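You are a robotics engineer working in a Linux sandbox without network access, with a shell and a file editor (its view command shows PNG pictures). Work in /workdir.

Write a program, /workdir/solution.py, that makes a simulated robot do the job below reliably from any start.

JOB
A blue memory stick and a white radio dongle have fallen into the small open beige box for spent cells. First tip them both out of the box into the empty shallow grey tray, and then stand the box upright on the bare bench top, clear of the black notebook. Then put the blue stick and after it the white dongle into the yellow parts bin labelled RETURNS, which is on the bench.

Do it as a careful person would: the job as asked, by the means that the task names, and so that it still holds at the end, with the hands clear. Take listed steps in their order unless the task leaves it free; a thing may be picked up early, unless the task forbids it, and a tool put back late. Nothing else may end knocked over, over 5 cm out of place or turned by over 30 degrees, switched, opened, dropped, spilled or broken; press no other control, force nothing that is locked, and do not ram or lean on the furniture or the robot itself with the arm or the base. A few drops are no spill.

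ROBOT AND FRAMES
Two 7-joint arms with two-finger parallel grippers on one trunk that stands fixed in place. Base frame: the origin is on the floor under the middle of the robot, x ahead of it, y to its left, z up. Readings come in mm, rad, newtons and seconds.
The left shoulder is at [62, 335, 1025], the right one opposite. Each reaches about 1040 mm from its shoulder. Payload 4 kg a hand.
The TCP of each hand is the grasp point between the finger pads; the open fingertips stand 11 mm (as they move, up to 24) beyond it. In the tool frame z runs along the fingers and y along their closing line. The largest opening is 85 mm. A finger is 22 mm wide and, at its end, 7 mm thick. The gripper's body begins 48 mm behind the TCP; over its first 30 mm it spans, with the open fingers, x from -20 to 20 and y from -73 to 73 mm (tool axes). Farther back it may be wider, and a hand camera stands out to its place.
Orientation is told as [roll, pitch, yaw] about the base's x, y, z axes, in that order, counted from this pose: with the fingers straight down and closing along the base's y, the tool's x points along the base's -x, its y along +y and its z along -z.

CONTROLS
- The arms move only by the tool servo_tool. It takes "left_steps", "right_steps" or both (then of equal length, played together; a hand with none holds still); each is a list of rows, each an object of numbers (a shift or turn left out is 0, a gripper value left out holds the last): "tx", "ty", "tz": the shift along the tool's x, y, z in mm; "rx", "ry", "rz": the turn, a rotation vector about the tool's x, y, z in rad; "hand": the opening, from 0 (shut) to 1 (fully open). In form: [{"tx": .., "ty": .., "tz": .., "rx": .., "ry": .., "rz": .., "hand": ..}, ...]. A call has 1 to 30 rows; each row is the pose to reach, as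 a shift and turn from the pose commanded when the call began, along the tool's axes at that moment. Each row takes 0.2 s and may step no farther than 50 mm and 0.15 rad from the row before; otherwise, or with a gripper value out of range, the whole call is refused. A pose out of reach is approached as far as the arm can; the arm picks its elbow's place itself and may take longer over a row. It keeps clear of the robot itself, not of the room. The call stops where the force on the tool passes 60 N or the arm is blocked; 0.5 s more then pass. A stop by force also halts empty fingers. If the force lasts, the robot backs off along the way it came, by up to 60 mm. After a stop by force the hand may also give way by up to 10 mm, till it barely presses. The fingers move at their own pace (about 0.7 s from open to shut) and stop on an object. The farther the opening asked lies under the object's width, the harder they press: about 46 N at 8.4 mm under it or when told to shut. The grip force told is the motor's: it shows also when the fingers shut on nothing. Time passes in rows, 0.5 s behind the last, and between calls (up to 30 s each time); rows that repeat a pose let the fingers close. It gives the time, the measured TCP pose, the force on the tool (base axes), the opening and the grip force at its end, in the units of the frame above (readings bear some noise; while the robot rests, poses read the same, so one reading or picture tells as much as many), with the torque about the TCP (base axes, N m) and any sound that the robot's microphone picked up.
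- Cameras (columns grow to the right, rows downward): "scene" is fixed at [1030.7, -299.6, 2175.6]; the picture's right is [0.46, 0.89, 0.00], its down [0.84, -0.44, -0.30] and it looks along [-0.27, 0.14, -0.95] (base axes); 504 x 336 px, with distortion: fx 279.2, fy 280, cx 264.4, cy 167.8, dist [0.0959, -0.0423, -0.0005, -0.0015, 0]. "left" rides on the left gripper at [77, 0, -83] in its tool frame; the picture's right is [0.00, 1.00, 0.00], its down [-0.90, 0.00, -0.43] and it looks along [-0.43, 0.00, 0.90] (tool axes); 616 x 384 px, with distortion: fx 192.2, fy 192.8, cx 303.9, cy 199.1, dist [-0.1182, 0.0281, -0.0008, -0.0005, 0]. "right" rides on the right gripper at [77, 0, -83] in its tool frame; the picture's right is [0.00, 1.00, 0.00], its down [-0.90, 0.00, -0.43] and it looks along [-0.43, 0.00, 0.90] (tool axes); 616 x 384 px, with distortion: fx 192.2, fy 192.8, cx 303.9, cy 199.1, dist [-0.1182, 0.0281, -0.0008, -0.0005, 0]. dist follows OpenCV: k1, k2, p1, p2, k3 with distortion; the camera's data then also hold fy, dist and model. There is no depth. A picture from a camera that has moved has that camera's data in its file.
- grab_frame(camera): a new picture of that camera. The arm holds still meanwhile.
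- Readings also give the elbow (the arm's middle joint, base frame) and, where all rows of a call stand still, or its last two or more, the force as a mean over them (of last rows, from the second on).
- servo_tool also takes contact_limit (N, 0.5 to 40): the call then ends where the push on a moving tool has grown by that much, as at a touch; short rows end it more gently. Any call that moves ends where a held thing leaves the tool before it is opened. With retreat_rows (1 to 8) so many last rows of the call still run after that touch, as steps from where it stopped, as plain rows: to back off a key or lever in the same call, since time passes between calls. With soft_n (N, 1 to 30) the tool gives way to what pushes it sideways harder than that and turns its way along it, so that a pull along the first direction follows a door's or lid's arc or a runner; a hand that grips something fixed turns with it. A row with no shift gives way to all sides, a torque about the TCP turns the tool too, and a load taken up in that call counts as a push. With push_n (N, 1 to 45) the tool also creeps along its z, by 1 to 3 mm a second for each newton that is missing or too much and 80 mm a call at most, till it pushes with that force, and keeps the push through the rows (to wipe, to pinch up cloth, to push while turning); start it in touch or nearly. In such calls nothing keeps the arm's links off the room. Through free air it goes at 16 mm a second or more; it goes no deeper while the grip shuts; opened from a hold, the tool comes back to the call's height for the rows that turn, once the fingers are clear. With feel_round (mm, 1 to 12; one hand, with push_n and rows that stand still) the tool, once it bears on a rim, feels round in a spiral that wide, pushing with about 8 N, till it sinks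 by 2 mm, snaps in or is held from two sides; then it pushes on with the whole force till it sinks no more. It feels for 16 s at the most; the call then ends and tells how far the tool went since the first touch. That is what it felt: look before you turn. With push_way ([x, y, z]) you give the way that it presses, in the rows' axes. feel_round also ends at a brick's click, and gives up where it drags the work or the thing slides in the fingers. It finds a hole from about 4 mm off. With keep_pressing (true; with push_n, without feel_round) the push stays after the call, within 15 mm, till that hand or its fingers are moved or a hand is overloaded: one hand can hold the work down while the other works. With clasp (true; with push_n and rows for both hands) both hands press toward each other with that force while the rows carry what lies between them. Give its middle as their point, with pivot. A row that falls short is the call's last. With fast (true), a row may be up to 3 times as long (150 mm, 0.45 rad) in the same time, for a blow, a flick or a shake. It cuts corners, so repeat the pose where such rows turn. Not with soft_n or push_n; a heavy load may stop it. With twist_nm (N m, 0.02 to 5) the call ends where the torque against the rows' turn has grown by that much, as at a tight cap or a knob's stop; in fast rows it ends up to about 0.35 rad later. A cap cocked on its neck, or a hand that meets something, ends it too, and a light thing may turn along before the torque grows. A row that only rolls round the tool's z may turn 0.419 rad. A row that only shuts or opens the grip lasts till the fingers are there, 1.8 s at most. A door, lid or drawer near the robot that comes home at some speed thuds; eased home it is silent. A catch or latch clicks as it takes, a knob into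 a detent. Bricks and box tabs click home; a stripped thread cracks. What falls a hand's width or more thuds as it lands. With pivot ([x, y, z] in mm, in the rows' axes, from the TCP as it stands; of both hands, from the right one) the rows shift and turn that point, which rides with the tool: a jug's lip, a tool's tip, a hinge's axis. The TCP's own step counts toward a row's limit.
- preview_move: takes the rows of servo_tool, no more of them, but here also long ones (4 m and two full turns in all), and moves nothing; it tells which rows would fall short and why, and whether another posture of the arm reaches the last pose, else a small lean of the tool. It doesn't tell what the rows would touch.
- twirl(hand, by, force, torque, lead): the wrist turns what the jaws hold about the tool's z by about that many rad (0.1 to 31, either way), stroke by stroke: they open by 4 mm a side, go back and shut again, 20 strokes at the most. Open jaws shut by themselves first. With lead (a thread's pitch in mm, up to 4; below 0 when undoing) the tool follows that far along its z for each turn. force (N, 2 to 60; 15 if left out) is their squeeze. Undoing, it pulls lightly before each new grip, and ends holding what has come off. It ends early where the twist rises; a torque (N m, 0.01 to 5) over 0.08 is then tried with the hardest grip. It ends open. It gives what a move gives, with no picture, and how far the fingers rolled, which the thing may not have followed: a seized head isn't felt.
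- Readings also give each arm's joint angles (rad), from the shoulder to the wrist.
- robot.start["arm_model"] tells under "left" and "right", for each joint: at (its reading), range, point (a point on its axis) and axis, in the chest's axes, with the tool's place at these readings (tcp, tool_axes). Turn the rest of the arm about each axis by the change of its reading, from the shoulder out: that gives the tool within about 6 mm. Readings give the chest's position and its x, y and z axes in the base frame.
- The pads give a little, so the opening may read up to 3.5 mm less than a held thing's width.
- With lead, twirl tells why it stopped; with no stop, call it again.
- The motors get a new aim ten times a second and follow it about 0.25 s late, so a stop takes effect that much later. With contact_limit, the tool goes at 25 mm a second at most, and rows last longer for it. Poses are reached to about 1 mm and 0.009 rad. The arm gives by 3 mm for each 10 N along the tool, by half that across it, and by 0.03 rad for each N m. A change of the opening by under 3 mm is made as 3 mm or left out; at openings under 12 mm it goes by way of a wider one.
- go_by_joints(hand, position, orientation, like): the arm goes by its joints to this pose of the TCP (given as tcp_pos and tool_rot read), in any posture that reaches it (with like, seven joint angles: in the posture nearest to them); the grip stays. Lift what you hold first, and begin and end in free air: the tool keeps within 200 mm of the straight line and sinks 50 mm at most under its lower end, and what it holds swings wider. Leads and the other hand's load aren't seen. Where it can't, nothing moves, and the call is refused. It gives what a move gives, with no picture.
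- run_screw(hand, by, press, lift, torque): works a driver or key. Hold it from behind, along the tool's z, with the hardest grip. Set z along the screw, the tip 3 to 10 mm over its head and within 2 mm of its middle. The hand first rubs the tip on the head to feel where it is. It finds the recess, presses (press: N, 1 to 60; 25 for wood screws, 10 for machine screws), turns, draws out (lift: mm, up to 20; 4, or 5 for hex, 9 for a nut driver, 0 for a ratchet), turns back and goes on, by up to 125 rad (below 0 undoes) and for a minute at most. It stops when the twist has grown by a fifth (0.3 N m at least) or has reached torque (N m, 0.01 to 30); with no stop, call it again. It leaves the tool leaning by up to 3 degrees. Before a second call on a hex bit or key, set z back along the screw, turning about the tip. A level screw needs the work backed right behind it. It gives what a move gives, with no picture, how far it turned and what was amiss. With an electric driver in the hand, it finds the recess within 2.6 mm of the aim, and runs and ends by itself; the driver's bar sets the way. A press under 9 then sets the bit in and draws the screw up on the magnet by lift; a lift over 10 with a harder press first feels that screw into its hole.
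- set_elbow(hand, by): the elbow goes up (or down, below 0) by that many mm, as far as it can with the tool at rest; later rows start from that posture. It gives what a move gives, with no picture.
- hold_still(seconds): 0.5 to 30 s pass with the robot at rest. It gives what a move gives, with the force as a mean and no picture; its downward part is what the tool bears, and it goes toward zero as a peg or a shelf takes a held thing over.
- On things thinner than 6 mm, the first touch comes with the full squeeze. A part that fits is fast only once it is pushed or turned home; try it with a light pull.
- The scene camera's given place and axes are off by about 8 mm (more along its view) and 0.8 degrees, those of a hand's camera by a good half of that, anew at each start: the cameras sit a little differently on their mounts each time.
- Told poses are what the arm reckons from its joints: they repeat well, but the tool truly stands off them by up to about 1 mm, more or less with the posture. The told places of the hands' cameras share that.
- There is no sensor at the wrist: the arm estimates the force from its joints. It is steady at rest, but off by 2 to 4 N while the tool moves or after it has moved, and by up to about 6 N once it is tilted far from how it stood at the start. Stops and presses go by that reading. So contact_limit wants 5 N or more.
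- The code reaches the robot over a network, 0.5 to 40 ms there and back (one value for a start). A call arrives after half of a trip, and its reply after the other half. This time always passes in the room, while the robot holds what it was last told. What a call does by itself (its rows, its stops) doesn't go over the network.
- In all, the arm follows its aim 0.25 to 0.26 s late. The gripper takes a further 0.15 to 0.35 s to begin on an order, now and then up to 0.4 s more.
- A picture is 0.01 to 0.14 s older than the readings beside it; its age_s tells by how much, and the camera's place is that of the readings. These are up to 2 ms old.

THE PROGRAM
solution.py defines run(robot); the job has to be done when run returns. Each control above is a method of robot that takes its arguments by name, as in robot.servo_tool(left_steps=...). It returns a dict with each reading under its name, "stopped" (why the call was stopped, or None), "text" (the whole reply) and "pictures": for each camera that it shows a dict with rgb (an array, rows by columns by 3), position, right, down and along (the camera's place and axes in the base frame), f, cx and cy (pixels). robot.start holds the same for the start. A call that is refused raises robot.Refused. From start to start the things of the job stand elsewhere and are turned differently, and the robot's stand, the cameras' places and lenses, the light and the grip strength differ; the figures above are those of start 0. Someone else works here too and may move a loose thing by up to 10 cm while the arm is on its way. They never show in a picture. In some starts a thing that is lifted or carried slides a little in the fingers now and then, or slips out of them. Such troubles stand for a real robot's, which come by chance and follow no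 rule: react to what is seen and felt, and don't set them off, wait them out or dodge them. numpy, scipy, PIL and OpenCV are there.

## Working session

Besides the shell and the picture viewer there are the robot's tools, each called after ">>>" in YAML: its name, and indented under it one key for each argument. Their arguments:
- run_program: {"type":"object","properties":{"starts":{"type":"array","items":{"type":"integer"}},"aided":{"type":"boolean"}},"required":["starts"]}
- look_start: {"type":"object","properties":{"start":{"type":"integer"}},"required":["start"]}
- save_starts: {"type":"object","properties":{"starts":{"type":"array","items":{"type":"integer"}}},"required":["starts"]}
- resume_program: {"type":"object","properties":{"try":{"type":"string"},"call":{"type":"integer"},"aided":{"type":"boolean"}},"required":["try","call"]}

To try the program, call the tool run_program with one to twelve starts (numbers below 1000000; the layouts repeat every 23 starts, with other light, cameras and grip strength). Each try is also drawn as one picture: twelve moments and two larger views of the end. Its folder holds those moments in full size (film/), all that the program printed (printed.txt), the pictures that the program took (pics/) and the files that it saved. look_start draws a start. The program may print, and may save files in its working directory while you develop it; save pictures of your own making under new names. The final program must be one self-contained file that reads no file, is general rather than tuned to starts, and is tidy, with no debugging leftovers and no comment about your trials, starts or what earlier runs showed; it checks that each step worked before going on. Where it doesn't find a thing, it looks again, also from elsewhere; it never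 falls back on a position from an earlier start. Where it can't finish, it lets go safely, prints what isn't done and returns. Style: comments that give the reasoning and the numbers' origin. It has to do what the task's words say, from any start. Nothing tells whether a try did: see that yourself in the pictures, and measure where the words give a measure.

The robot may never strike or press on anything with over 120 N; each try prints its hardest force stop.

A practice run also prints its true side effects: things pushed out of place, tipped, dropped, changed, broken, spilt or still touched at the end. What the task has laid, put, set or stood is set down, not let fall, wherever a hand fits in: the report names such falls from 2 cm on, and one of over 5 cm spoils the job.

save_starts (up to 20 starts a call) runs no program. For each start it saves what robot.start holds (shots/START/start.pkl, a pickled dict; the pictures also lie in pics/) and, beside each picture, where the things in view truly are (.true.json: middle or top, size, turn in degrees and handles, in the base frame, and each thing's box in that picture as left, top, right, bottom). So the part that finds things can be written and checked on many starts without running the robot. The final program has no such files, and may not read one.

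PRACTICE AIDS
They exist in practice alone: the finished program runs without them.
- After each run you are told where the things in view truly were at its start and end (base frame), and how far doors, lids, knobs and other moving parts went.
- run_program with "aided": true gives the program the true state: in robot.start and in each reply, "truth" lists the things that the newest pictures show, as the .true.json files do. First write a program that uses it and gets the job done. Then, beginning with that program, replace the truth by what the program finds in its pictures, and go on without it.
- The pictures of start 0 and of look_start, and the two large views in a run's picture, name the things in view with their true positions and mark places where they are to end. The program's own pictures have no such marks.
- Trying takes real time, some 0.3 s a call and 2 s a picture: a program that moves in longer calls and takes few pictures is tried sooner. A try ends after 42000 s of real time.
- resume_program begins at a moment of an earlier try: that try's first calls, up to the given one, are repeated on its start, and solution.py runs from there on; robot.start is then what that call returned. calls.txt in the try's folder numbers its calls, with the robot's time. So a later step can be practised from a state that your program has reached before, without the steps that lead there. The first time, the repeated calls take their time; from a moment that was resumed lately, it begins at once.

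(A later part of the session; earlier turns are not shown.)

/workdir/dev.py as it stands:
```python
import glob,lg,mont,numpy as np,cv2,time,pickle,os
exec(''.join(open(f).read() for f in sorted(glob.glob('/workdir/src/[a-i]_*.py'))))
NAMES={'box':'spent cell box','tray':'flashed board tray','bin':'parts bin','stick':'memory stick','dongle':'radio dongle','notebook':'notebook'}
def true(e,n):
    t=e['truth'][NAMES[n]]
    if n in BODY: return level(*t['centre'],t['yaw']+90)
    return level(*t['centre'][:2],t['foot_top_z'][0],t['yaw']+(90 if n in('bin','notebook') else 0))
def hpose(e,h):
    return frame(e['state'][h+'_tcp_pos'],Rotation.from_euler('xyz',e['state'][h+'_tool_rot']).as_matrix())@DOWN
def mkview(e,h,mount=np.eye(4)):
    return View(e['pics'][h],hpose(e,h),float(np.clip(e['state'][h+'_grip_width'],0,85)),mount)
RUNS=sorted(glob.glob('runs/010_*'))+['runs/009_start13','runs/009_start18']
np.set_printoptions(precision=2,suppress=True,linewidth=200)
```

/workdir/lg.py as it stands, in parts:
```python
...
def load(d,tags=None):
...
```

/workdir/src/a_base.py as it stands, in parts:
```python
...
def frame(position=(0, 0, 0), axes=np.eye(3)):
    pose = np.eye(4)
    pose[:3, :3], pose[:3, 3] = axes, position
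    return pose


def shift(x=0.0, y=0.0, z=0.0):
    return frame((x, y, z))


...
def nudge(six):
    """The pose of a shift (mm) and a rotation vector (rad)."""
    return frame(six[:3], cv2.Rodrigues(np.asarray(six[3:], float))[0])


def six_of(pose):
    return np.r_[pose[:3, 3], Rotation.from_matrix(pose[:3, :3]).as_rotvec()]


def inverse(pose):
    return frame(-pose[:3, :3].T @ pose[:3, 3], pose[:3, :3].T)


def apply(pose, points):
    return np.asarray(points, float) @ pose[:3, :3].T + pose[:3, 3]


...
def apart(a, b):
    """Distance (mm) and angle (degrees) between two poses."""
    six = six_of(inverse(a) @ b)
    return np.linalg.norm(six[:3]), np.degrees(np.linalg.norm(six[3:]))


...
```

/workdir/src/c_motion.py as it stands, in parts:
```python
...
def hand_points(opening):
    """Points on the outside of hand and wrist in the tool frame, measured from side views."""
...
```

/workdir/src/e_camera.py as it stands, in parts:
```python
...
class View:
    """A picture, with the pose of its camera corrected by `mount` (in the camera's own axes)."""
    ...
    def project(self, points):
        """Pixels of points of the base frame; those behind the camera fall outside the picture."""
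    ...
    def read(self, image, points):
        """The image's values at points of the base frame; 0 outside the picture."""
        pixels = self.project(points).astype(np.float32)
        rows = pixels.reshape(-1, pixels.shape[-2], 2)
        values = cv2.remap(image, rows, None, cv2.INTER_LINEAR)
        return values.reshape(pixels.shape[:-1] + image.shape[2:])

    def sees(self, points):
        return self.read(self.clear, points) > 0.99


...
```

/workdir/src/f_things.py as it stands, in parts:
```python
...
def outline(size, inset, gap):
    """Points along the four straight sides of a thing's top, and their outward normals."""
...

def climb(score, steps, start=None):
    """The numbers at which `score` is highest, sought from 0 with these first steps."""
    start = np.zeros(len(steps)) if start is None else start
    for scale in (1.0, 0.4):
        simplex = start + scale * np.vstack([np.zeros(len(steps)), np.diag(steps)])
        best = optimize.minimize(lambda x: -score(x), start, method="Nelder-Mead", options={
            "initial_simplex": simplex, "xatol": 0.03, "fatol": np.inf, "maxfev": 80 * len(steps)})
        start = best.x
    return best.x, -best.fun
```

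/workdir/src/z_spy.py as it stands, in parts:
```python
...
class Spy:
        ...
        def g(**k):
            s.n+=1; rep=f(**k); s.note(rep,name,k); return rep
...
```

View /workdir/m1.png

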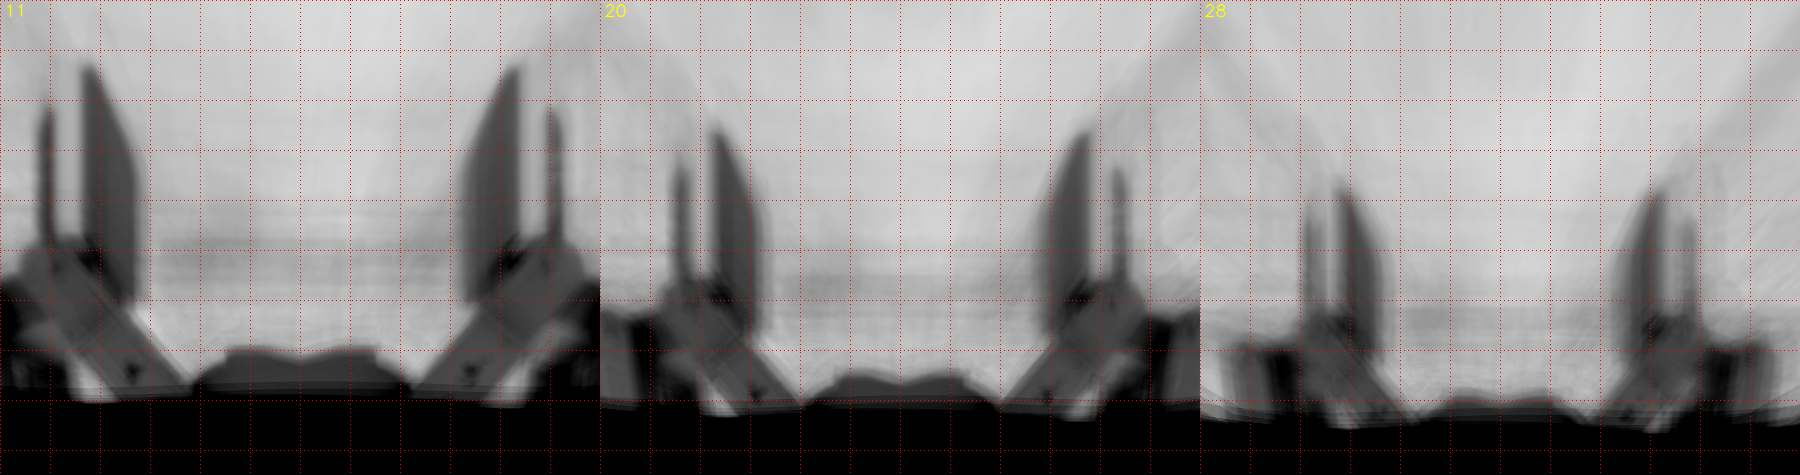

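```bash
cd /workdir && python3 - <<'E'
from dev import *
np.set_printoptions(precision=3)
for d in ['runs/010_start23','runs/010_start25']:
    L=lg.load(d,tags=[])
    for h in ('left','right'):
        for e in [e for e in L if h in e['pics']][:10]:
            p=e['pics'][h]; axes=np.array([p[k] for k in ("right","down","along")]).T
            r=inverse(hpose(e,h))@frame(p['position'],axes)
            print(d[-2:],h,e['n'],e['tag'],r[:3,3],np.degrees(six_of(r)[3:]),p['age_s'],e['state']['time_s'],e['state'][h+'_grip_width'])
print(p, e['text'], e['state'])
E
```

```text
23 left 0  [ 77.783  -1.5   -83.122] [-20.009 -19.898  88.304] 0.022 0.0 85.1
23 left 19 survey [ 77.969  -1.485 -83.674] [-19.972 -19.909  88.376] 0.034 25.4 85.1
23 left 22 survey [ 77.883   1.016 -83.522] [-19.962 -19.882  88.353] 0.023 29.0 85.1
23 left 25 survey [ 76.085   1.253 -83.586] [-19.998 -20.009  88.326] 0.021 33.1 85.1
23 left 28 survey [ 75.427  -0.811 -83.126] [-19.919 -20.036  88.334] 0.044 36.7 85.1
23 left 32 box [ 77.754  -1.146 -83.104] [-20.006 -19.989  88.338] 0.029 40.8 85.1
23 left 36 boxpre [ 77.181  -1.174 -83.91 ] [-19.932 -20.     88.385] 0.036 54.2 85.1
23 left 39 held [ 77.326  -0.972 -83.924] [-19.973 -19.963  88.351] 0.029 57.9 70.0
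23 left 40 held [ 77.326  -0.972 -83.924] [-19.973 -19.963  88.351] 0.035 57.9 70.0
23 left 42 held [ 77.379  -1.64  -84.139] [-19.999 -19.838  88.382] 0.032 59.3 70.0
23 right 0  [ 75.9   0.4 -82.5] [-19.943 -19.923  88.393] 0.03 0.0 85.1
23 right 5 survey [ 75.9     0.183 -82.14 ] [-20.013 -19.978  88.336] 0.048 4.8 85.1
23 right 8 survey [ 77.302   0.717 -82.099] [-20.005 -19.984  88.325] 0.037 8.4 85.1
23 right 11 survey [ 77.407  -0.329 -82.291] [-19.966 -20.083  88.294] 0.049 12.5 85.1
23 right 14 survey [ 76.798  -0.656 -82.308] [-19.991 -20.003  88.361] 0.048 16.1 85.1
23 right 74 items [ 75.963   0.254 -82.177] [-19.965 -19.93   88.355] 0.045 101.1 85.1
23 right 77 items [ 75.814   0.135 -82.198] [-20.007 -19.908  88.349] 0.031 102.7 85.1
23 right 80 items [ 75.91    0.093 -82.073] [-19.991 -19.893  88.352] 0.042 103.9 85.1
23 right 84 hover [ 76.86    0.764 -82.37 ] [-20.006 -19.931  88.31 ] 0.033 108.8 31.1
23 right 88 itemheld [ 76.723   0.823 -82.412] [-19.967 -19.925  88.365] 0.049 114.0 18.0
25 left 0  [ 79.1   1.3 -82.8] [-19.996 -20.029  88.488] 0.031 0.0 85.3
25 left 19 survey [ 78.978   1.106 -83.079] [-20.021 -19.998  88.442] 0.024 25.5 85.3
25 left 22 survey [ 76.564   1.392 -82.847] [-19.933 -20.088  88.416] 0.033 29.2 85.3
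25 left 25 survey [ 76.551  -1.094 -83.447] [-19.999 -19.978  88.503] 0.031 33.2 85.3
25 left 28 survey [ 78.469  -1.564 -83.128] [-19.942 -19.919  88.474] 0.029 36.9 85.3
25 left 32 box [ 78.935   1.043 -82.985] [-19.992 -19.994  88.45 ] 0.017 41.0 85.3
25 left 36 boxpre [ 78.157   0.947 -83.909] [-19.99  -19.905  88.438] 0.027 54.2 85.3
25 left 39 held [ 78.26    1.029 -83.901] [-19.969 -20.054  88.442] 0.039 58.0 70.4
25 left 40 held [ 78.26    1.029 -83.901] [-19.969 -20.054  88.442] 0.045 58.0 70.4
25 left 42 held [ 78.465   0.925 -83.642] [-20.056 -20.065  88.441] 0.032 59.4 70.4
25 right 0  [ 76.564  -1.    -82.147] [-20.029 -20.044  88.457] 0.032 0.0 85.3
25 right 5 survey [ 76.789  -1.1   -82.316] [-20.077 -20.029  88.426] 0.018 5.0 85.3
25 right 8 survey [ 76.136   0.443 -82.151] [-20.003 -19.969  88.461] 0.016 8.6 85.3
25 right 11 survey [ 76.73    0.943 -81.903] [-19.945 -19.982  88.48 ] 0.037 12.7 85.3
25 right 14 survey [ 78.056   0.208 -82.155] [-19.963 -20.073  88.442] 0.016 16.3 85.3
25 right 76 items [ 76.079  -0.119 -82.188] [-19.998 -19.971  88.483] 0.039 109.2 85.3
25 right 79 items [ 76.079  -0.243 -82.155] [-20.03  -19.945  88.488] 0.023 110.7 85.3
25 right 82 items [ 76.07   -0.054 -81.989] [-20.018 -20.1    88.496] 0.03 111.8 85.3
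25 right 86 hover [ 76.661   0.704 -82.399] [-19.9   -19.994  88.449] 0.034 116.3 53.0
25 right 90 itemheld [ 76.241   0.718 -82.299] [-19.95  -19.906  88.477] 0.025 121.5 40.1
{'position': array([ 596. ,   59. , 1020.9]), 'right': array([ 0.837, -0.548,  0.002]), 'down': array([-0.495, -0.755,  0.429]), 'along': array([-0.234, -0.36 , -0.903]), 'f': 192.2, 'cx': 303.9, 'cy': 199.1, 'fy': 192.8, 'dist': array([-0.118,  0.028, -0.001, -0.001,  0.   ]), 'model': 'radial', 'age_s': 0.025, 'file': 'runs/010_start25/pics/106_right.png', 'cam': 'right'} taken {'stopped': None, 'time_s': 121.5, 'left_tcp_pos': [430.5, 470.1, 1141.0], 'left_tool_rot': [0.005, -0.004, 1.044], 'left_force': [0.1, -0.7, -0.8], 'left_mean force': [0.1, -0.77, -0.73], 'left_torque': [0.06, 0.21, -0.24], 'left_grip_width': 85.3, 'left_grasp_force': 0.1, 'left_joint angles': [-0.309, 0.195, 0.066, 1.333, -0.007, 1.614, 2.471], 'left_elbow': [137.2, 360.1, 1437.1], 'right_tcp_pos': [553.8, -4.5, 938.6], 'right_tool_rot': [0.001, 0.0, -2.149], 'right_force': [0.4, -0.4, 0.1], 'right_mean force': [0.37, -0.38, 0.02], 'right_torque': [-0.06, -0.02, 0.01], 'right_grip_width': 40.1, 'right_grasp_force': 37.6, 'right_joint angles': [0.726, 0.759, 0.307, 1.094, -0.215, 1.314, 0.548], 'right_elbow': [282.1, -141.1, 1329.0], "right joints allow a turn about the tool's z of": [4.014, -2.967], 'chest position': [-0.1, 0.0, 1024.7], 'chest axes': [[1.0, 0.0, 0.0], [0.0, 1.0, 0.0], [0.0, 0.0, 1.0]]}
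```

```bash
cd /workdir && cat > /tmp/gb.py <<'E'
from dev import *
from scipy.sparse import lil_matrix
cases=pickle.load(open('/tmp/cases.pkl','rb'))
def mk(d): v=View.__new__(View); v.__dict__=d; return v
for c in cases:
    c['V']=[mk(d) for d in c['V']]
    c['m0']=np.mean([six_of(inverse(v.hand_pose)@v.pose) for v in c['V'][:4]],0)
    c['x']=np.zeros(9)
    c['img']=cv2.GaussianBlur(c['mean'].astype(np.float32),None,0.6)
    for v in c['V']: v.shade=cv2.GaussianBlur(v.shade,None,0.7)
# start,end, bright direction
S=np.array([[11,43.6,4,11,43.6,-24],[8,42.5,9,-6,42.5,10],[-11,42.5,4,-11,42.5,-24],[11,9,-49.5,11,14,-49.5],[11,1,-52,11,7,-50],[11,32,-43.5,11,23.5,-54.5],[11,45,-27,11,48,-27],[11,49,-4,11,49,-24]],float).reshape(-1,2,3)
Bd=np.array([[0,1,0],[0,0,1],[-1,0,0],[0,0,1],[0,0,1],[0,-1,0],[0,0,1],[0,-1,0]],float)
S0=S.copy()
def mount(c,x): return nudge(c['m0'])@nudge(np.r_[x[:3],x[3:6]/200])
def prof(im,px,n,reach,kind):
    o=np.arange(-reach-3,reach+3.01,0.25); q=(px[:,None]+o[None,:,None]*n[:,None]).astype(np.float32)
    p=cv2.remap(im,q,None,cv2.INTER_CUBIC)
    r=p[:,16:-8]-p[:,8:-16] if kind=='step' else 2*p[:,12:-12]-p[:,5:-19]-p[:,19:-5]
    k=r[:,1:-1].argmax(1)+1; i=np.arange(len(k)); a,b,cc=r[i,k-1],r[i,k],r[i,k+1]
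    return o[12:-12][k]+0.25*np.clip(0.5*(a-cc)/np.minimum(a-2*b+cc,-1e-6),-1,1),b
T=np.linspace(0.04,0.96,8)
def gpts(S): 
    P=S[:,None,0]+T[None,:,None]*(S[:,None,1]-S[:,None,0]); return np.stack([P,P*[1,-1,1]])
def measure(c,reach):
    v=c['V'][0]; v.pose=mount(c,c['x']); P=gpts(S)
    px=v.project(P); t=np.gradient(px,axis=2); n=np.stack([-t[...,1],t[...,0]],-1); n/=np.linalg.norm(n,axis=-1,keepdims=True)
    b=v.project(P+np.stack([Bd,Bd*[1,-1,1]])[:,:,None])-px; n*=np.sign((n*b).sum(-1,keepdims=True))
    px=px.reshape(-1,2); n=n.reshape(-1,2); d,s=prof(c['img'],px,n,reach,'step')
    c['g']=(px+d[:,None]*n,n,np.clip(s/0.3,0,1)*(px[:,1]<379))
    c['r']=[]
    for k,pose,size in c['R']:
        v=c['V'][k]; v.pose=shift(*c['x'][6:])@v.hand_pose@mount(c,c['x'])
        p,nn=outline(size,1.2,10); P=apply(pose,p); px=v.project(P); t=v.project(apply(pose,p+np.cross(nn,[0,0,1])))-px
        n=np.c_[-t[:,1],t[:,0]]; n/=np.linalg.norm(n,axis=1,keepdims=True); d,s=prof(v.shade,px,n,2.5,'ridge')
        c['r'].append((v,P,px+d[:,None]*n,n,np.clip(s/0.4,0,1)*v.sees(P)))
def gres(c,x,S):
    v=c['V'][0]; v.pose=mount(c,x); q,n,w=c['g']; return ((v.project(gpts(S)).reshape(-1,2)-q)*n).sum(1)*w
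def rres(c,x):
    R=[]; m=mount(c,x)
    for v,P,q,n,w in c['r']:
        v.pose=shift(*x[6:])@v.hand_pose@m; R.append(((v.project(P)-q)*n).sum(1)*w*0.4)
    return np.concatenate(R+[x[6:]*0.3])
def res(c,x,S): return np.r_[gres(c,x,S),rres(c,x)]
pri=np.array([[1,.05,1],[1,.5,.05],[.3,.05,1],[.1,1,.05],[.1,1,.05],[.05,.05,.3],[1,1,.05],[1,.05,1]])[:,None,:]*np.ones((1,2,1))*3
ns=S.size
for it,reach in enumerate((8,6,4,3,2,2,2,2,2,2)):
    H=np.zeros((ns+9*len(cases),)*2); g=np.zeros(len(H)); rr=[]
    for i,c in enumerate(cases):
        measure(c,reach); r=res(c,c['x'],S); J=np.zeros((len(r),ns+9)); r0=gres(c,c['x'],S); rr.append(r0)
        for k in range(ns): S2=S.copy(); S2.flat[k]+=0.01; J[:len(r0),k]=(gres(c,c['x'],S2)-r0)/0.01
        for k in range(9): x=c['x'].copy(); x[k]+=0.01; J[:,ns+k]=(res(c,x,S)-r)/0.01
        w=1/(1+(r/(0.2*reach))**2); idx=np.r_[:ns,ns+9*i:ns+9*i+9]
        H[np.ix_(idx,idx)]+=J.T@(J*w[:,None]); g[idx]+=J.T@(r*w)
    H[:ns,:ns]+=np.diag(pri.ravel()**2); g[:ns]+=pri.ravel()**2*(S-S0).ravel()
    dx=-np.linalg.solve(H+1e-3*np.eye(len(H)),g); S+=dx[:ns].reshape(S.shape)
    for i,c in enumerate(cases): c['x']+=dx[ns+9*i:ns+9*i+9]
    print(it,np.median(np.abs(rr)),np.sqrt((np.array(rr).reshape(-1,2,len(S),len(T))**2).mean((0,1,3))))
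print(S.reshape(-1,6))
out={}
for c in cases:
    x=optimize.least_squares(lambda x:gres(c,x,S),c['x'][:6],loss='cauchy',f_scale=0.3).x
    e=[apply(mount(c,x),p)-apply(mount(c,c['x']),p) for p in ([0,0,150],[0,0,300])]
    rr=rres(c,c['x'])/0.4
    v=c['V'][0]; off=v.told[:3,3]-apply(v.hand_pose,[77,0,-83])
    print(c['key'][0][-2:],c['key'][1][0],'base',c['x'][6:],'camoff',off,'griponly',e[0],e[1],'rim',round(np.sqrt((rr**2).mean()),2))
    out[c['key']]=(mount(c,c['x']),c['x'][6:])
pickle.dump(out,open('mounts_true.pkl','wb'))
E
cp mounts_true.pkl /tmp/mounts_true0.pkl; time python3 - < /tmp/gb.py
```

```text
0 1.7549167815595823 [2.23 1.99 2.12 3.33 3.76 4.45 3.7  2.3 ]
1 0.25330944615418005 [1.21 1.09 0.86 0.95 0.94 1.11 2.04 1.12]
2 0.19483089447019983 [0.6  0.86 0.57 0.46 0.4  0.89 0.5  0.52]
3 0.16507302224635625 [0.5  0.65 0.52 0.35 0.23 0.87 0.25 0.46]
4 0.1518923379480907 [0.32 0.43 0.46 0.3  0.21 0.8  0.16 0.31]
5 0.13992755115032735 [0.32 0.43 0.44 0.3  0.21 0.83 0.13 0.3 ]
6 0.1377020142972551 [0.33 0.43 0.43 0.3  0.19 0.85 0.13 0.3 ]
7 0.13859621035366518 [0.32 0.42 0.43 0.3  0.2  0.85 0.13 0.3 ]
8 0.13654720783236254 [0.33 0.42 0.43 0.3  0.19 0.85 0.13 0.29]
9 0.135819382965562 [0.32 0.43 0.43 0.3  0.19 0.85 0.13 0.29]
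[[ 11.02  43.84   4.    11.03  43.85 -24.  ]
 [  8.    42.57  10.01  -6.    42.54  10.01]
 [-10.96  42.86   4.   -11.03  42.81 -24.  ]
 [  9.97   9.   -49.01   9.93  14.   -48.99]
 [ 10.14   1.   -50.96  10.03   7.   -49.29]
 [  8.88  33.91 -43.55  10.42  24.68 -54.53]
 [ 11.    45.   -27.18  11.02  48.   -27.21]
 [ 10.97  49.32  -4.    11.    49.24 -24.  ]]
23 l base [ 0.96  0.29 -0.1 ] camoff [-1.03 -1.49  0.57] griponly [ 0.74 -0.13  0.13] [ 2.09 -0.53  0.77] rim 0.31
23 r base [ 0.28  0.12 -0.24] camoff [ 1.17  0.18 -0.76] griponly [-0.08  0.05  0.  ] [-0.19  0.26 -0.05] rim 0.31
25 l base [-3.03  0.55 -2.49] camoff [-1.98  1.1  -0.1 ] griponly [-1.42 -0.67 -0.14] [-4.29 -2.47 -1.6 ] rim 0.68
25 r base [0.64 0.4  0.31] camoff [ 0.27 -1.1  -0.66] griponly [-0.19  0.06 -0.05] [-0.55  0.77 -0.23] rim 0.32
26 l base [-0.1   0.06 -0.1 ] camoff [ 0.77 -0.75  0.17] griponly [-0.42  0.03 -0.15] [-1.49  0.12 -0.67] rim 0.25
26 r base [ 0.14 -0.16  0.56] camoff [-0.16  0.57 -0.58] griponly [0.48 0.06 0.07] [1.44 0.31 0.52] rim 0.26
27 l base [-0.03  0.34 -0.09] camoff [ 0.49 -1.53  0.32] griponly [ 0.15 -0.1   0.08] [ 0.53 -0.5   0.26] rim 0.44
27 r base [-0.4  -0.52  0.38] camoff [ 0.14  0.7  -0.68] griponly [ 0.8  -0.02  0.15] [ 2.58 -0.03  0.98] rim 0.33
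28 l base [-0.51  0.19 -0.75] camoff [-1.06 -0.69  0.52] griponly [-0.14 -0.08 -0.01] [-0.38 -0.2  -0.13] rim 0.33
28 r base [-0.08  0.07  0.57] camoff [ 1.14 -0.1  -0.68] griponly [ 0.01 -0.06  0.04] [ 0.12 -0.35  0.09] rim 0.25
29 l base [-0.12  0.27  0.05] camoff [ 1.32 -0.77 -0.2 ] griponly [ 0.74 -0.07  0.1 ] [ 2.29 -0.38  0.82] rim 0.24
29 r base [-0.4  -0.8  -0.05] camoff [-0.16  0.6  -0.38] griponly [0.77 0.1  0.15] [2.34 0.44 0.89] rim 0.25
30 l base [-0.17  0.21  0.  ] camoff [ 0.84 -0.72  0.22] griponly [-0.12 -0.01 -0.05] [-0.42  0.15 -0.2 ] rim 0.32
30 r base [ 0.2  -0.26 -0.4 ] camoff [-0.53  0.37 -0.53] griponly [-0.32  0.12 -0.05] [-0.92  0.63 -0.34] rim 0.33
31 l base [-0.2  -0.3   0.22] camoff [0.69 1.55 0.25] griponly [-0.07 -0.01 -0.04] [-0.28  0.59 -0.15] rim 0.27
31 r base [ 0.15  0.21 -0.19] camoff [-0.33 -0.53 -0.86] griponly [0.04 0.03 0.04] [0.21 1.13 0.11] rim 0.4
32 l base [-0.12  0.26 -0.05] camoff [ 1.64 -0.73  0.12] griponly [-0.26 -0.04 -0.11] [-0.93  0.21 -0.44] rim 0.27
32 r base [ 0.64  0.89 -0.13] camoff [-0.81  0.5  -0.85] griponly [-0.38  0.   -0.11] [-1.33  0.09 -0.56] rim 0.36
33 l base [ 0.43 -0.05 -0.33] camoff [0.09 1.08 0.25] griponly [ 0.18 -0.01  0.01] [0.5  0.04 0.16] rim 0.37
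33 r base [-1.11 -0.16  0.89] camoff [-0.33 -0.6  -0.56] griponly [ 0.07 -0.13  0.03] [ 0.21 -0.9   0.11] rim 0.23
34 l base [ 0.55  1.31 -0.82] camoff [ 1.24 -0.17  0.52] griponly [ 0.58 -0.1   0.17] [ 1.94 -0.21  0.8 ] rim 0.45
34 r base [ 0.36 -0.95 -1.69] camoff [-0.53  0.27 -0.56] griponly [-0.31  0.03 -0.11] [-1.04  0.35 -0.46] rim 0.33
13 l base [ 0.8  -0.74  2.3 ] camoff [-0.83  1.15  0.17] griponly [-3.22 -1.   -0.04] [-8.49 -4.29 -2.82] rim 0.53
13 r base [ 1.   -1.08  0.45] camoff [ 0.09 -0.7  -0.65] griponly [-0.65  0.02 -0.12] [-1.88  0.44 -0.72] rim 0.3
18 l base [-0.14  0.15 -0.16] camoff [0.32 1.98 0.34] griponly [-0.01  0.04 -0.  ] [-0.03  0.24 -0.01] rim 0.28
18 r base [0.32 0.44 0.25] camoff [-0.83 -0.95 -0.96] griponly [0.21 0.12 0.04] [0.67 0.64 0.27] rim 0.35
real	0m8.614s
user	0m15.018s
sys	0m0.619s
```

```bash
cd /workdir && sed -i 's/\[11,32,-43.5,11,23.5,-54.5\]/[10,15.1,-49.5,10,15.3,-51.3]/; s/\[0,0,1\],\[0,-1,0\],\[0,0,1\],\[0,-1,0\]\],float)/[0,0,1],[0,1,0],[0,0,1],[0,-1,0],[0,1,1]],float)/; s/\[11,49,-4,11,49,-24\]\]/[11,49,-4,11,49,-24],[10,16.5,-52.3,10,19.5,-54.3]]/; s/\[.05,.05,.3\],\[1,1,.05\],\[1,.05,1\]\]/[.1,.05,1],[1,1,.05],[1,.05,1],[.1,1,.05]]/' /tmp/gb.py && sed -i "s/^for c in cases:\n    c\['V'\]//" /tmp/gb.py && python3 - <<'E'
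s=open('/tmp/gb.py').read()
s=s.replace("for c in cases:\n    c['V']=[mk","cases=[c for c in cases if (c['key'][0][-2:],c['key'][1]) not in (('25','left'),('13','left'))]\nfor c in cases:\n    c['V']=[mk",1)
open('/tmp/gb.py','w').write(s)
E
python3 - < /tmp/gb.py | tail -32 | cut -c1-150
```

```text
 [  8.    42.55   9.96  -6.    42.53   9.98]
 [-10.97  42.87   4.   -11.05  42.84 -24.  ]
 [ 10.1    9.   -49.03  10.03  14.   -49.  ]
 [ 10.21   1.   -50.95  10.14   7.   -49.29]
 [  5.49  16.59 -49.75  13.5   14.3  -51.11]
 [ 11.02  45.   -27.12  11.04  48.   -27.17]
 [ 10.97  49.36  -4.    10.99  49.28 -24.  ]
 [  7.9   16.5  -50.56   7.6   19.5  -51.75]]
23 l base [ 0.96  0.28 -0.09] camoff [-1.03 -1.49  0.57] griponly [ 0.14 -0.08  0.04] [ 0.4  -0.16  0.16] rim 0.31
23 r base [ 0.29  0.12 -0.19] camoff [ 1.17  0.18 -0.76] griponly [0.06 0.02 0.01] [0.17 0.07 0.06] rim 0.31
25 r base [0.59 0.39 0.32] camoff [ 0.27 -1.1  -0.66] griponly [-0.06 -0.03 -0.02] [-0.19 -0.04 -0.08] rim 0.34
26 l base [-0.12  0.06 -0.02] camoff [ 0.77 -0.75  0.17] griponly [0.02 0.02 0.01] [0.07 0.1  0.03] rim 0.25
26 r base [ 0.04 -0.2   0.45] camoff [-0.16  0.57 -0.58] griponly [-0.17  0.05 -0.02] [-0.49  0.17 -0.18] rim 0.26
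27 l base [-0.05  0.34 -0.1 ] camoff [ 0.49 -1.53  0.32] griponly [ 0.02 -0.05  0.  ] [ 0.04 -0.13  0.01] rim 0.43
27 r base [-0.34 -0.54  0.35] camoff [ 0.14  0.7  -0.68] griponly [-0.04  0.04 -0.01] [-0.14  0.16 -0.06] rim 0.32
28 l base [-0.5   0.2  -0.69] camoff [-1.06 -0.69  0.52] griponly [ 0.18 -0.09  0.04] [ 0.53 -0.17  0.2 ] rim 0.33
28 r base [-0.01  0.1   0.59] camoff [ 1.14 -0.1  -0.68] griponly [-0.31  0.01 -0.05] [-0.93  0.19 -0.36] rim 0.25
29 l base [-0.14  0.3   0.03] camoff [ 1.32 -0.77 -0.2 ] griponly [ 0.27 -0.03  0.05] [ 0.85 -0.16  0.32] rim 0.24
29 r base [-0.56 -0.77 -0.08] camoff [-0.16  0.6  -0.38] griponly [0.45 0.03 0.07] [1.28 0.13 0.46] rim 0.25
30 l base [-0.19  0.21  0.01] camoff [ 0.84 -0.72  0.22] griponly [-0.2  -0.   -0.06] [-0.63  0.12 -0.27] rim 0.32
30 r base [ 0.09 -0.25 -0.42] camoff [-0.53  0.37 -0.53] griponly [-0.12  0.04 -0.04] [-0.4   0.18 -0.17] rim 0.33
31 l base [-0.19 -0.31  0.24] camoff [0.69 1.55 0.25] griponly [-0.05 -0.04 -0.02] [-0.21  0.1  -0.1 ] rim 0.27
31 r base [ 0.16  0.18 -0.13] camoff [-0.33 -0.53 -0.86] griponly [ 0.02  0.01 -0.01] [ 0.02  0.33 -0.02] rim 0.4
32 l base [-0.12  0.27 -0.  ] camoff [ 1.64 -0.73  0.12] griponly [ 0.12 -0.04  0.03] [0.36 0.1  0.15] rim 0.27
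32 r base [ 0.64  0.89 -0.01] camoff [-0.81  0.5  -0.85] griponly [-0.06  0.01 -0.01] [-0.19  0.02 -0.08] rim 0.35
33 l base [ 0.47 -0.03 -0.31] camoff [0.09 1.08 0.25] griponly [-0.11 -0.04 -0.03] [-0.36 -0.2  -0.16] rim 0.37
33 r base [-0.74 -0.17  1.08] camoff [-0.33 -0.6  -0.56] griponly [0.05 0.02 0.  ] [0.13 0.12 0.04] rim 0.23
34 l base [ 0.52  1.31 -0.81] camoff [ 1.24 -0.17  0.52] griponly [-0.07 -0.04  0.01] [-0.15  0.09 -0.03] rim 0.46
34 r base [ 0.39 -0.92 -1.67] camoff [-0.53  0.27 -0.56] griponly [-0.27  0.06 -0.1 ] [-0.92  0.31 -0.41] rim 0.33
13 r base [ 1.02 -1.08  0.51] camoff [ 0.09 -0.7  -0.65] griponly [-0.22  0.01 -0.04] [-0.62  0.14 -0.23] rim 0.3
18 l base [-0.16  0.15 -0.1 ] camoff [0.32 1.98 0.34] griponly [0.16 0.05 0.04] [0.43 0.21 0.17] rim 0.29
18 r base [0.31 0.35 0.19] camoff [-0.83 -0.95 -0.96] griponly [-0.16  0.02 -0.02] [-0.45  0.06 -0.16] rim 0.34
```

```bash
cd /workdir && sed -i 's/\[.1,.05,1\],\[1,1,.05\]/[3,.05,3],[1,1,.05]/; s/\[.1,1,.05\]/[3,1,.05]/g' /tmp/gb.py && python3 - < /tmp/gb.py | sed -n 10,22p | cut -c1-150
cat > src/e_camera.py <<'E'


# ---------------------------------------------------------------------------------------------
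# The hands' cameras
# ---------------------------------------------------------------------------------------------
WIDEST = 2.3        # tangent of the widest angle for which the lens model is trusted

# Edges of the open gripper as its camera sees them, measured in the tool frame: start and end,
# with the brighter side on the left. The other half of the gripper is their mirror image.
GRIPPER_EDGES = np.array([
    [[11, 43.8, -24], [11, 43.8, 4]], [[8, 42.5, 10], [-6, 42.5, 10]],              # pad
    [[-11, 42.8, 4], [-11, 42.8, -24]],
    [[11, 49.3, -4], [11, 49.3, -24]], [[11, 48, -27.2], [11, 45, -27.2]],          # finger's side
    [[10, 7, -49.3], [10, 1, -51]], [[10, 14, -49], [10, 9, -49]],                  # palm
    [[10, 15.1, -51.3], [10, 15.1, -49.5]], [[10, 19.5, -53], [10, 16.5, -51.7]]])


class View:
    """A picture and the pose of the camera that took it."""

    def __init__(self, picture, pose):
        self.pose = pose
        self.focal = np.array([picture["f"], picture.get("fy", picture["f"])], float)
        self.centre = np.array([picture["cx"], picture["cy"]], float)
        self.lens = np.array(picture.get("dist", [0] * 5), float)
        self.rgb = np.asarray(picture["rgb"], np.float32)
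        # Edges are judged on a log scale, which is the same in any light; the 8 keeps down the
        # grain of black things.
        self.shade = np.log(self.rgb.mean(2) + 8)
        self.clear = np.ones(self.shade.shape, np.float32)

    def project(self, points):
        """Pixels of points; those behind the camera fall outside the picture."""
        local = (np.asarray(points, float) - self.pose[:3, 3]) @ self.pose[:3, :3]
        across = np.hypot(local[..., 0], local[..., 1])
        depth = np.maximum(local[..., 2], across / WIDEST + 1e-9)
        x, y = local[..., 0] / depth, local[..., 1] / depth
        k1, k2, p1, p2, k3 = self.lens
        r2 = x * x + y * y
        gain = 1 + r2 * (k1 + r2 * (k2 + r2 * k3))
        bent = [x * gain + 2 * p1 * x * y + p2 * (r2 + 2 * x * x),
                y * gain + 2 * p2 * x * y + p1 * (r2 + 2 * y * y)]
        return np.stack(bent, -1) * self.focal + self.centre

    def rays(self, pixels):
        """Unit directions through these pixels."""
        bent = (np.asarray(pixels, float).reshape(-1, 1, 2) - self.centre) / self.focal
        flat = cv2.undistortPointsIter(bent, np.eye(3), self.lens, None, None,
                                       (cv2.TERM_CRITERIA_COUNT, 30, 0))[:, 0]
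        local = np.c_[flat, np.ones(len(flat))]
        return local / np.linalg.norm(local, axis=1, keepdims=True) @ self.pose[:3, :3].T

    def hide(self, points, margin):
        """Rules out what lies behind the hull of these points, and `margin` pixels round it."""
        hull = cv2.convexHull(self.project(points).round().astype(np.int32))
        cv2.fillConvexPoly(self.clear, hull, 0)
        cv2.polylines(self.clear, [hull], True, 0, 2 * margin)

    def hide_hand(self, pose, opening):
        """Rules out the camera's own hand: the palm (from 45 mm back) and each finger."""
        own = hand_points(opening)
        own = own[(own[:, 2] > -85) & (np.abs(own[:, 0]) < 25)]
        palm = own[:, 2] < -45
        for part in (palm, own[:, 1] > 38 * palm, -own[:, 1] > 38 * palm):
            self.hide(apply(pose, own[part]), 4)

    def read(self, image, points):
        return sample(image, self.project(points))

    def sees(self, points):
        return self.read(self.clear, points) > 0.99

    def astride(self, image, edges, count, width):
        """The image's values `width` pixels to the left and to the right of `count` places on
        each edge, left and right as on a map, for one who walks along the edge."""
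        share = (np.arange(count)[:, None] + 0.5) / count
        places = edges[:, :1] + share * (edges[:, 1:] - edges[:, :1])
        pixels = self.project(places)
        ahead = self.project(places + 0.01 * (edges[:, 1:] - edges[:, :1])) - pixels
        left = ahead[..., ::-1] * [1, -1] / (np.linalg.norm(ahead, axis=-1, keepdims=True) + 1e-9)
        return sample(image, np.array([pixels + width * left, pixels - width * left]))


def sample(image, pixels):
    """The image's values at these pixels; 0 outside it."""
    rows = np.asarray(pixels, np.float32).reshape(-1, pixels.shape[-2], 2)
    return cv2.remap(image, rows, None, cv2.INTER_LINEAR).reshape(pixels.shape[:-1] + image.shape[2:])


def grid(middle, half, step):
    """Points of a level rectangle round `middle`, as a map with x along its rows."""
    x, y = np.meshgrid(*[np.arange(-h, h + step / 2, step) for h in np.broadcast_to(half, 2)])
    return np.stack([x, y, 0 * x], -1) + middle


def climb(score, steps, start=None):
    """The numbers at which `score` is highest, and that score; `steps` are the first steps."""
    start = np.zeros(len(steps)) if start is None else start
    for scale in (1.0, 0.4):
        simplex = start + scale * np.vstack([np.zeros(len(steps)), np.diag(steps)])
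        best = optimize.minimize(lambda x: -score(x), start, method="Nelder-Mead", options={
            "initial_simplex": simplex, "xatol": 0.02, "fatol": np.inf, "maxfev": 80 * len(steps)})
        start = best.x
    return best.x, -best.fun


def calibrate(pictures, told):
    """The camera's true pose in the tool frame, from the told one and from pictures taken with
    the gripper open. In their mean the room fades and the gripper stands out as a target."""
    view = View(pictures[0], told)
    mean = np.mean([View(picture, told).shade for picture in pictures], 0)
    edges = np.vstack([GRIPPER_EDGES, GRIPPER_EDGES[:, ::-1] * [1, -1, 1]])
    pivot = shift(0, 0, -30)    # turning about the gripper's middle keeps shifts and turns apart

    def mount(x):
        return pivot @ nudge(np.r_[x[:3], x[3:] / 30]) @ inverse(pivot) @ told

    def contrast(x):
        view.pose = mount(x)
        left, right = view.astride(image, edges, 8, width)
        return np.mean(np.tanh((left - right) * (left * right > 0)))

    shifts = itertools.product(np.arange(-15, 16, 3.0), repeat=3)
    width, image = 3.0, cv2.GaussianBlur(mean, None, 2.0)
    best = max((np.r_[offset, 0, 0, 0] for offset in shifts), key=contrast)
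    for width in (3.0, 1.5, 1.0, 1.0):
        image = cv2.GaussianBlur(mean, None, 0.6 * width)
        best, score = climb(contrast, [width / 2] * 3 + [width / 6] * 3, best)
    return mount(best), score
E
python3 - <<'E'
import re
s=open('src/f_things.py').read()
s=s[:s.index('\n\ndef climb')]
open('src/f_things.py','w').write(s)
s=open('dev.py').read()
s=s.replace('''def mkview(e,h,mount=np.eye(4)):
    return View(e['pics'][h],hpose(e,h),float(np.clip(e['state'][h+'_grip_width'],0,85)),mount)''','''def mkview(e,h,mount):
    v=View(e['pics'][h],hpose(e,h)@mount); v.hide_hand(hpose(e,h),float(np.clip(e['state'][h+'_grip_width'],0,85))); return v
def told(e,h):
    p=e['pics'][h]; return inverse(hpose(e,h))@frame(p['position'],Rotation.from_matrix(np.array([p[k] for k in ("right","down","along")]).T).as_matrix())''')
s=s.replace("RUNS=sorted(glob.glob('runs/010_*'))","RUNS=sorted(d for d in glob.glob('runs/010_*') if not d.endswith('24'))")
open('dev.py','w').write(s)
E
python3 - <<'E'
from dev import *
G=pickle.load(open('mounts_true.pkl','rb')); M={}
for d in RUNS:
    L=lg.load(d,tags=['survey',''])
    for h in ('left','right'):
        E=[e for e in L if e['tag']=='survey' and h in e['pics']]
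        t=time.time(); m,s=calibrate([e['pics'][h] for e in E],told(L[0],h)); M[d,h]=m
        if (d,h)==(RUNS[0],'left'):
            v=View(E[0]['pics'][h],G[d,h][0]); a,b=v.astride(np.mean([View(e['pics'][h],0).shade for e in E],0),GRIPPER_EDGES,8,1.5); print((a-b).mean(1))
        g=G.get((d,h),[m])[0]
        print(d[-2:],h[0],round(s,2),[apply(m,p)-apply(g,p) for p in ([0,0,150],[0,0,300])],apart(m,told(L[0],h)),round(time.time()-t,1))
pickle.dump(M,open('mounts.pkl','wb'))
E
```

```text
9 0.13584168255329904 [0.23 0.2  0.29 0.28 0.19 0.29 0.16 0.2  0.31]
[[ 11.02  43.85   4.    11.04  43.86 -24.  ]
 [  8.    42.48   9.75  -6.    42.48   9.8 ]
 [-10.96  42.86   4.   -11.06  42.85 -24.  ]
 [ 11.     9.   -49.59  11.    14.   -49.59]
 [ 11.01   1.   -51.42  11.01   7.   -49.8 ]
 [ 10.01  15.24 -49.5   10.01  15.29 -51.3 ]
 [ 11.15  45.   -27.31  11.16  48.   -27.35]
 [ 10.96  49.36  -4.    10.98  49.28 -24.  ]
 [  9.96  16.5  -51.81   9.96  19.5  -53.36]]
23 l base [ 0.95  0.28 -0.15] camoff [-1.03 -1.49  0.57] griponly [ 0.04 -0.09  0.01] [ 0.11 -0.2   0.05] rim 0.31
23 r base [ 0.31  0.12 -0.29] camoff [ 1.17  0.18 -0.76] griponly [ 0.35 -0.01  0.1 ] [ 0.97 -0.02  0.39] rim 0.31
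25 r base [0.61 0.39 0.29] camoff [ 0.27 -1.1  -0.66] griponly [-0.22 -0.02 -0.05] [-0.66  0.02 -0.26] rim 0.34
[-0.86 -0.72 -0.85 -0.87 -0.62 -0.72 -0.95 -1.04 -1.17]
23 l 0.13 [array([ -7.01, -10.09,  -6.77]), array([-4.07, -6.18, -5.45])] (np.float64(20.748377241556785), np.float64(1.7831599762350447)) 0.5
23 r 0.12 [array([ -8.58,  21.76, -19.44]), array([-21.73,  18.87, -26.54])] (np.float64(23.183220239185527), np.float64(8.779764347397983)) 0.4
25 l 0.16 [array([0., 0., 0.]), array([0., 0., 0.])] (np.float64(21.66541537882122), np.float64(0.45789340858874844)) 0.4
25 r 0.15 [array([-8.03, -7.27, -4.16]), array([-7.69, -4.32, -4.07])] (np.float64(19.83890835809499), np.float64(3.4947811099682484)) 0.4
26 l 0.11 [array([-4.59,  6.91, -1.76]), array([1.67, 4.36, 1.08])] (np.float64(20.45866130909489), np.float64(4.20764319835756)) 0.4
26 r 0.11 [array([-0.47,  4.17, -0.76]), array([14.39, -5.41,  5.14])] (np.float64(22.887976276308684), np.float64(8.181238895907747)) 0.4
27 l 0.17 [array([-10.52,   7.6 ,  -4.65]), array([-15.37,   3.14,  -7.17])] (np.float64(20.39920339985536), np.float64(3.974528056839121)) 0.4
27 r 0.12 [array([-3.86, -5.75, -5.01]), array([ 5.3 ,  6.4 , -1.48])] (np.float64(24.94704506861864), np.float64(5.952537343363486)) 0.4
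28 l 0.13 [array([ -3.37, -10.98,  -7.46]), array([  7.44, -10.46,  -2.92])] (np.float64(23.360594931159593), np.float64(4.988761957457349)) 0.4
28 r 0.13 [array([-6.17, 10.4 , -4.16]), array([ 0.86,  6.55, -1.04])] (np.float64(24.114882082742042), np.float64(3.193945169741191)) 0.4
29 l 0.09 [array([ -6.7 ,  -8.52, -14.05]), array([ -5.25,  -8.05, -13.39])] (np.float64(18.3185645416916), np.float64(2.2037673541574967)) 0.4
29 r 0.12 [array([ 6.63, 10.54, -9.39]), array([37.72, 11.45,  1.47])] (np.float64(31.02017182069742), np.float64(12.614772206842932)) 0.4
30 l 0.15 [array([ -5.37, -15.48,  -6.95]), array([  3.95, -17.19,  -2.82])] (np.float64(23.280460506425484), np.float64(5.613454836191895)) 0.4
30 r 0.15 [array([-2.34,  8.37, -2.03]), array([ 9.02, -1.25,  2.5 ])] (np.float64(24.79333727919457), np.float64(6.012870975884685)) 0.4
31 l 0.13 [array([ -7.04,  16.97, -10.35]), array([ 0.11, 24.78, -7.34])] (np.float64(22.41552478446988), np.float64(5.614526927867883)) 0.4
31 r 0.16 [array([-0.87, 10.04, -3.68]), array([17.78,  1.29,  3.37])] (np.float64(29.118747387789448), np.float64(8.60961831308512)) 0.4
32 l 0.1 [array([ 6.1 , -7.95,  8.47]), array([ 6.12, -6.72,  8.48])] (np.float64(11.123860845292176), np.float64(1.3529480940908472)) 0.4
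32 r 0.11 [array([ -7.27, -11.44,  -3.43]), array([ -8.66, -17.94,  -4.24])] (np.float64(15.502787668710553), np.float64(2.3815822342880186)) 0.4
33 l 0.17 [array([-6.66,  3.44, -9.16]), array([-3.92, -7.13, -8.35])] (np.float64(20.861393150979033), np.float64(6.508969101971414)) 0.4
33 r 0.12 [array([-4.53, -6.68, -7.52]), array([ 2.41, -3.07, -4.43])] (np.float64(21.79482835723413), np.float64(4.7511410222819155)) 0.4
34 l 0.13 [array([  0.91, -18.01, -14.38]), array([ -0.09, -15.99, -14.86])] (np.float64(26.76310435371511), np.float64(1.5038712514122996)) 0.4
34 r 0.17 [array([-4.24,  9.68, -6.63]), array([ 4.68,  4.82, -2.85])] (np.float64(22.66825794236548), np.float64(4.35116426614424)) 0.4
13 l 0.16 [array([0., 0., 0.]), array([0., 0., 0.])] (np.float64(21.915581500436847), np.float64(1.1819223498857763)) 0.4
13 r 0.1 [array([ -5.75,  10.72, -10.47]), array([-2.08, 12.91, -8.81])] (np.float64(17.86082474484449), np.float64(1.9260462078526634)) 0.4
18 l 0.14 [array([-8.53, 14.21, -7.86]), array([-7.29, 17.27, -7.28])] (np.float64(19.175578663576026), np.float64(1.8514633723247895)) 0.4
18 r 0.14 [array([ 0.21,  6.6 , -1.68]), array([16.54, -4.59,  4.55])] (np.float64(28.88071154050457), np.float64(7.870044713018613)) 0.4
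```

```bash
cd /workdir && python3 - <<'E'
s=open('src/e_camera.py').read()
a=s.index('GRIPPER_EDGES = np.array(['); b=s.index('\n\n\nclass View')
s=s[:a]+'''GRIPPER_EDGES = np.array([
    [[11, 43.85, 4], [11, 43.85, -24]], [[-11, 42.85, -24], [-11, 42.85, 4]],       # pad's sides
    [[-6, 42.5, 9.8], [8, 42.5, 9.8]],                                              # pad's end
    [[11, 49.3, -24], [11, 49.3, -4]], [[11, 45, -27.3], [11, 48, -27.3]],          # finger
    [[11, 1, -51.4], [11, 7, -49.8]], [[11, 9, -49.6], [11, 14, -49.6]],            # palm
    [[10, 15.25, -49.5], [10, 15.25, -51.3]], [[10, 16.5, -51.8], [10, 19.5, -53.35]]])'''+s[b:]
open('src/e_camera.py','w').write(s)
E
cat > /tmp/ct.py <<'E'
from dev import *
G=pickle.load(open('mounts_true.pkl','rb')); M={}
for d in RUNS:
    L=lg.load(d,tags=['survey',''])
    for h in ('left','right'):
        E=[e for e in L if e['tag']=='survey' and h in e['pics']]
        t=time.time(); m,s=calibrate([e['pics'][h] for e in E],told(L[0],h)); M[d,h]=m
        g=G.get((d,h),[m])[0]
        print(d[-2:],h[0],round(s,2),*[apply(m,p)-apply(g,p) for p in ([0,0,150],[0,0,300])],np.array(apart(m,told(L[0],h))),round(time.time()-t,1))
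pickle.dump(M,open('mounts.pkl','wb'))
E
python3 - < /tmp/ct.py
```

```text
23 l 0.55 [ 0.17 -0.01  0.1 ] [0.64 0.05 0.32] [5.3  0.51] 0.4
23 r 0.57 [ 0.39 -0.06  0.12] [ 1.18 -0.12  0.5 ] [9.13 0.35] 0.4
25 l 0.65 [0. 0. 0.] [0. 0. 0.] [11.01  0.13] 0.4
25 r 0.59 [-0.18 -0.11 -0.01] [-0.48 -0.14 -0.16] [7.07 0.77] 0.4
26 l 0.58 [-0.32  0.08 -0.07] [-0.98  0.21 -0.39] [10.36  0.73] 0.6
26 r 0.51 [-0.45  0.03 -0.13] [-1.33  0.18 -0.56] [5.74 0.75] 0.5
27 l 0.7 [-0.09  0.04  0.05] [-0.09  0.05  0.05] [7.33 0.41] 0.4
27 r 0.61 [-0.07  0.    0.06] [-0.11  0.02  0.05] [6.48 0.27] 0.4
28 l 0.64 [ 0.69 -0.09  0.18] [ 2.01 -0.19  0.8 ] [5.36 1.07] 0.4
28 r 0.58 [-0.33  0.01 -0.07] [-0.97  0.03 -0.38] [7.72 0.46] 0.4
29 l 0.54 [ 0.51 -0.08  0.04] [ 1.51 -0.19  0.51] [5.65 1.11] 0.4
29 r 0.48 [0.33 0.01 0.02] [1.05 0.1  0.37] [2.68 0.36] 0.4
30 l 0.71 [0.05 0.05 0.01] [0.17 0.14 0.06] [0.78 0.57] 0.4
30 r 0.66 [-0.31 -0.08 -0.03] [-0.79 -0.03 -0.26] [7.47 0.5 ] 0.3
31 l 0.66 [0.45 0.08 0.09] [1.35 0.34 0.52] [4.71 0.08] 0.4
31 r 0.6 [-0.03 -0.02  0.03] [0.05 0.2  0.07] [10.38  0.66] 0.4
32 l 0.49 [-0.09  0.01 -0.01] [-0.23 -0.26 -0.08] [7.06 0.49] 0.4
32 r 0.59 [-0.32  0.01 -0.06] [-0.89 -0.07 -0.34] [11.12  0.49] 0.4
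33 l 0.71 [ 0.17 -0.04  0.09] [ 0.64 -0.04  0.31] [4.24 0.41] 0.4
33 r 0.58 [ 0.32 -0.08  0.15] [ 1.09 -0.1   0.53] [4.24 0.6 ] 0.4
34 l 0.65 [-0.57  0.05  0.  ] [-1.45  0.13 -0.42] [3.36 0.33] 0.4
34 r 0.64 [ 0.17  0.09 -0.02] [0.38 0.18 0.08] [2.23 0.41] 0.4
13 l 0.63 [0. 0. 0.] [0. 0. 0.] [6.62 0.4 ] 0.4
13 r 0.58 [0.34 0.   0.08] [1.08 0.12 0.43] [2.79 0.78] 0.4
18 l 0.61 [0.42 0.11 0.11] [1.19 0.36 0.49] [8.86 0.32] 0.4
18 r 0.49 [-0.73 -0.06 -0.14] [-2.08 -0.02 -0.8 ] [7.77 0.81] 0.4
```

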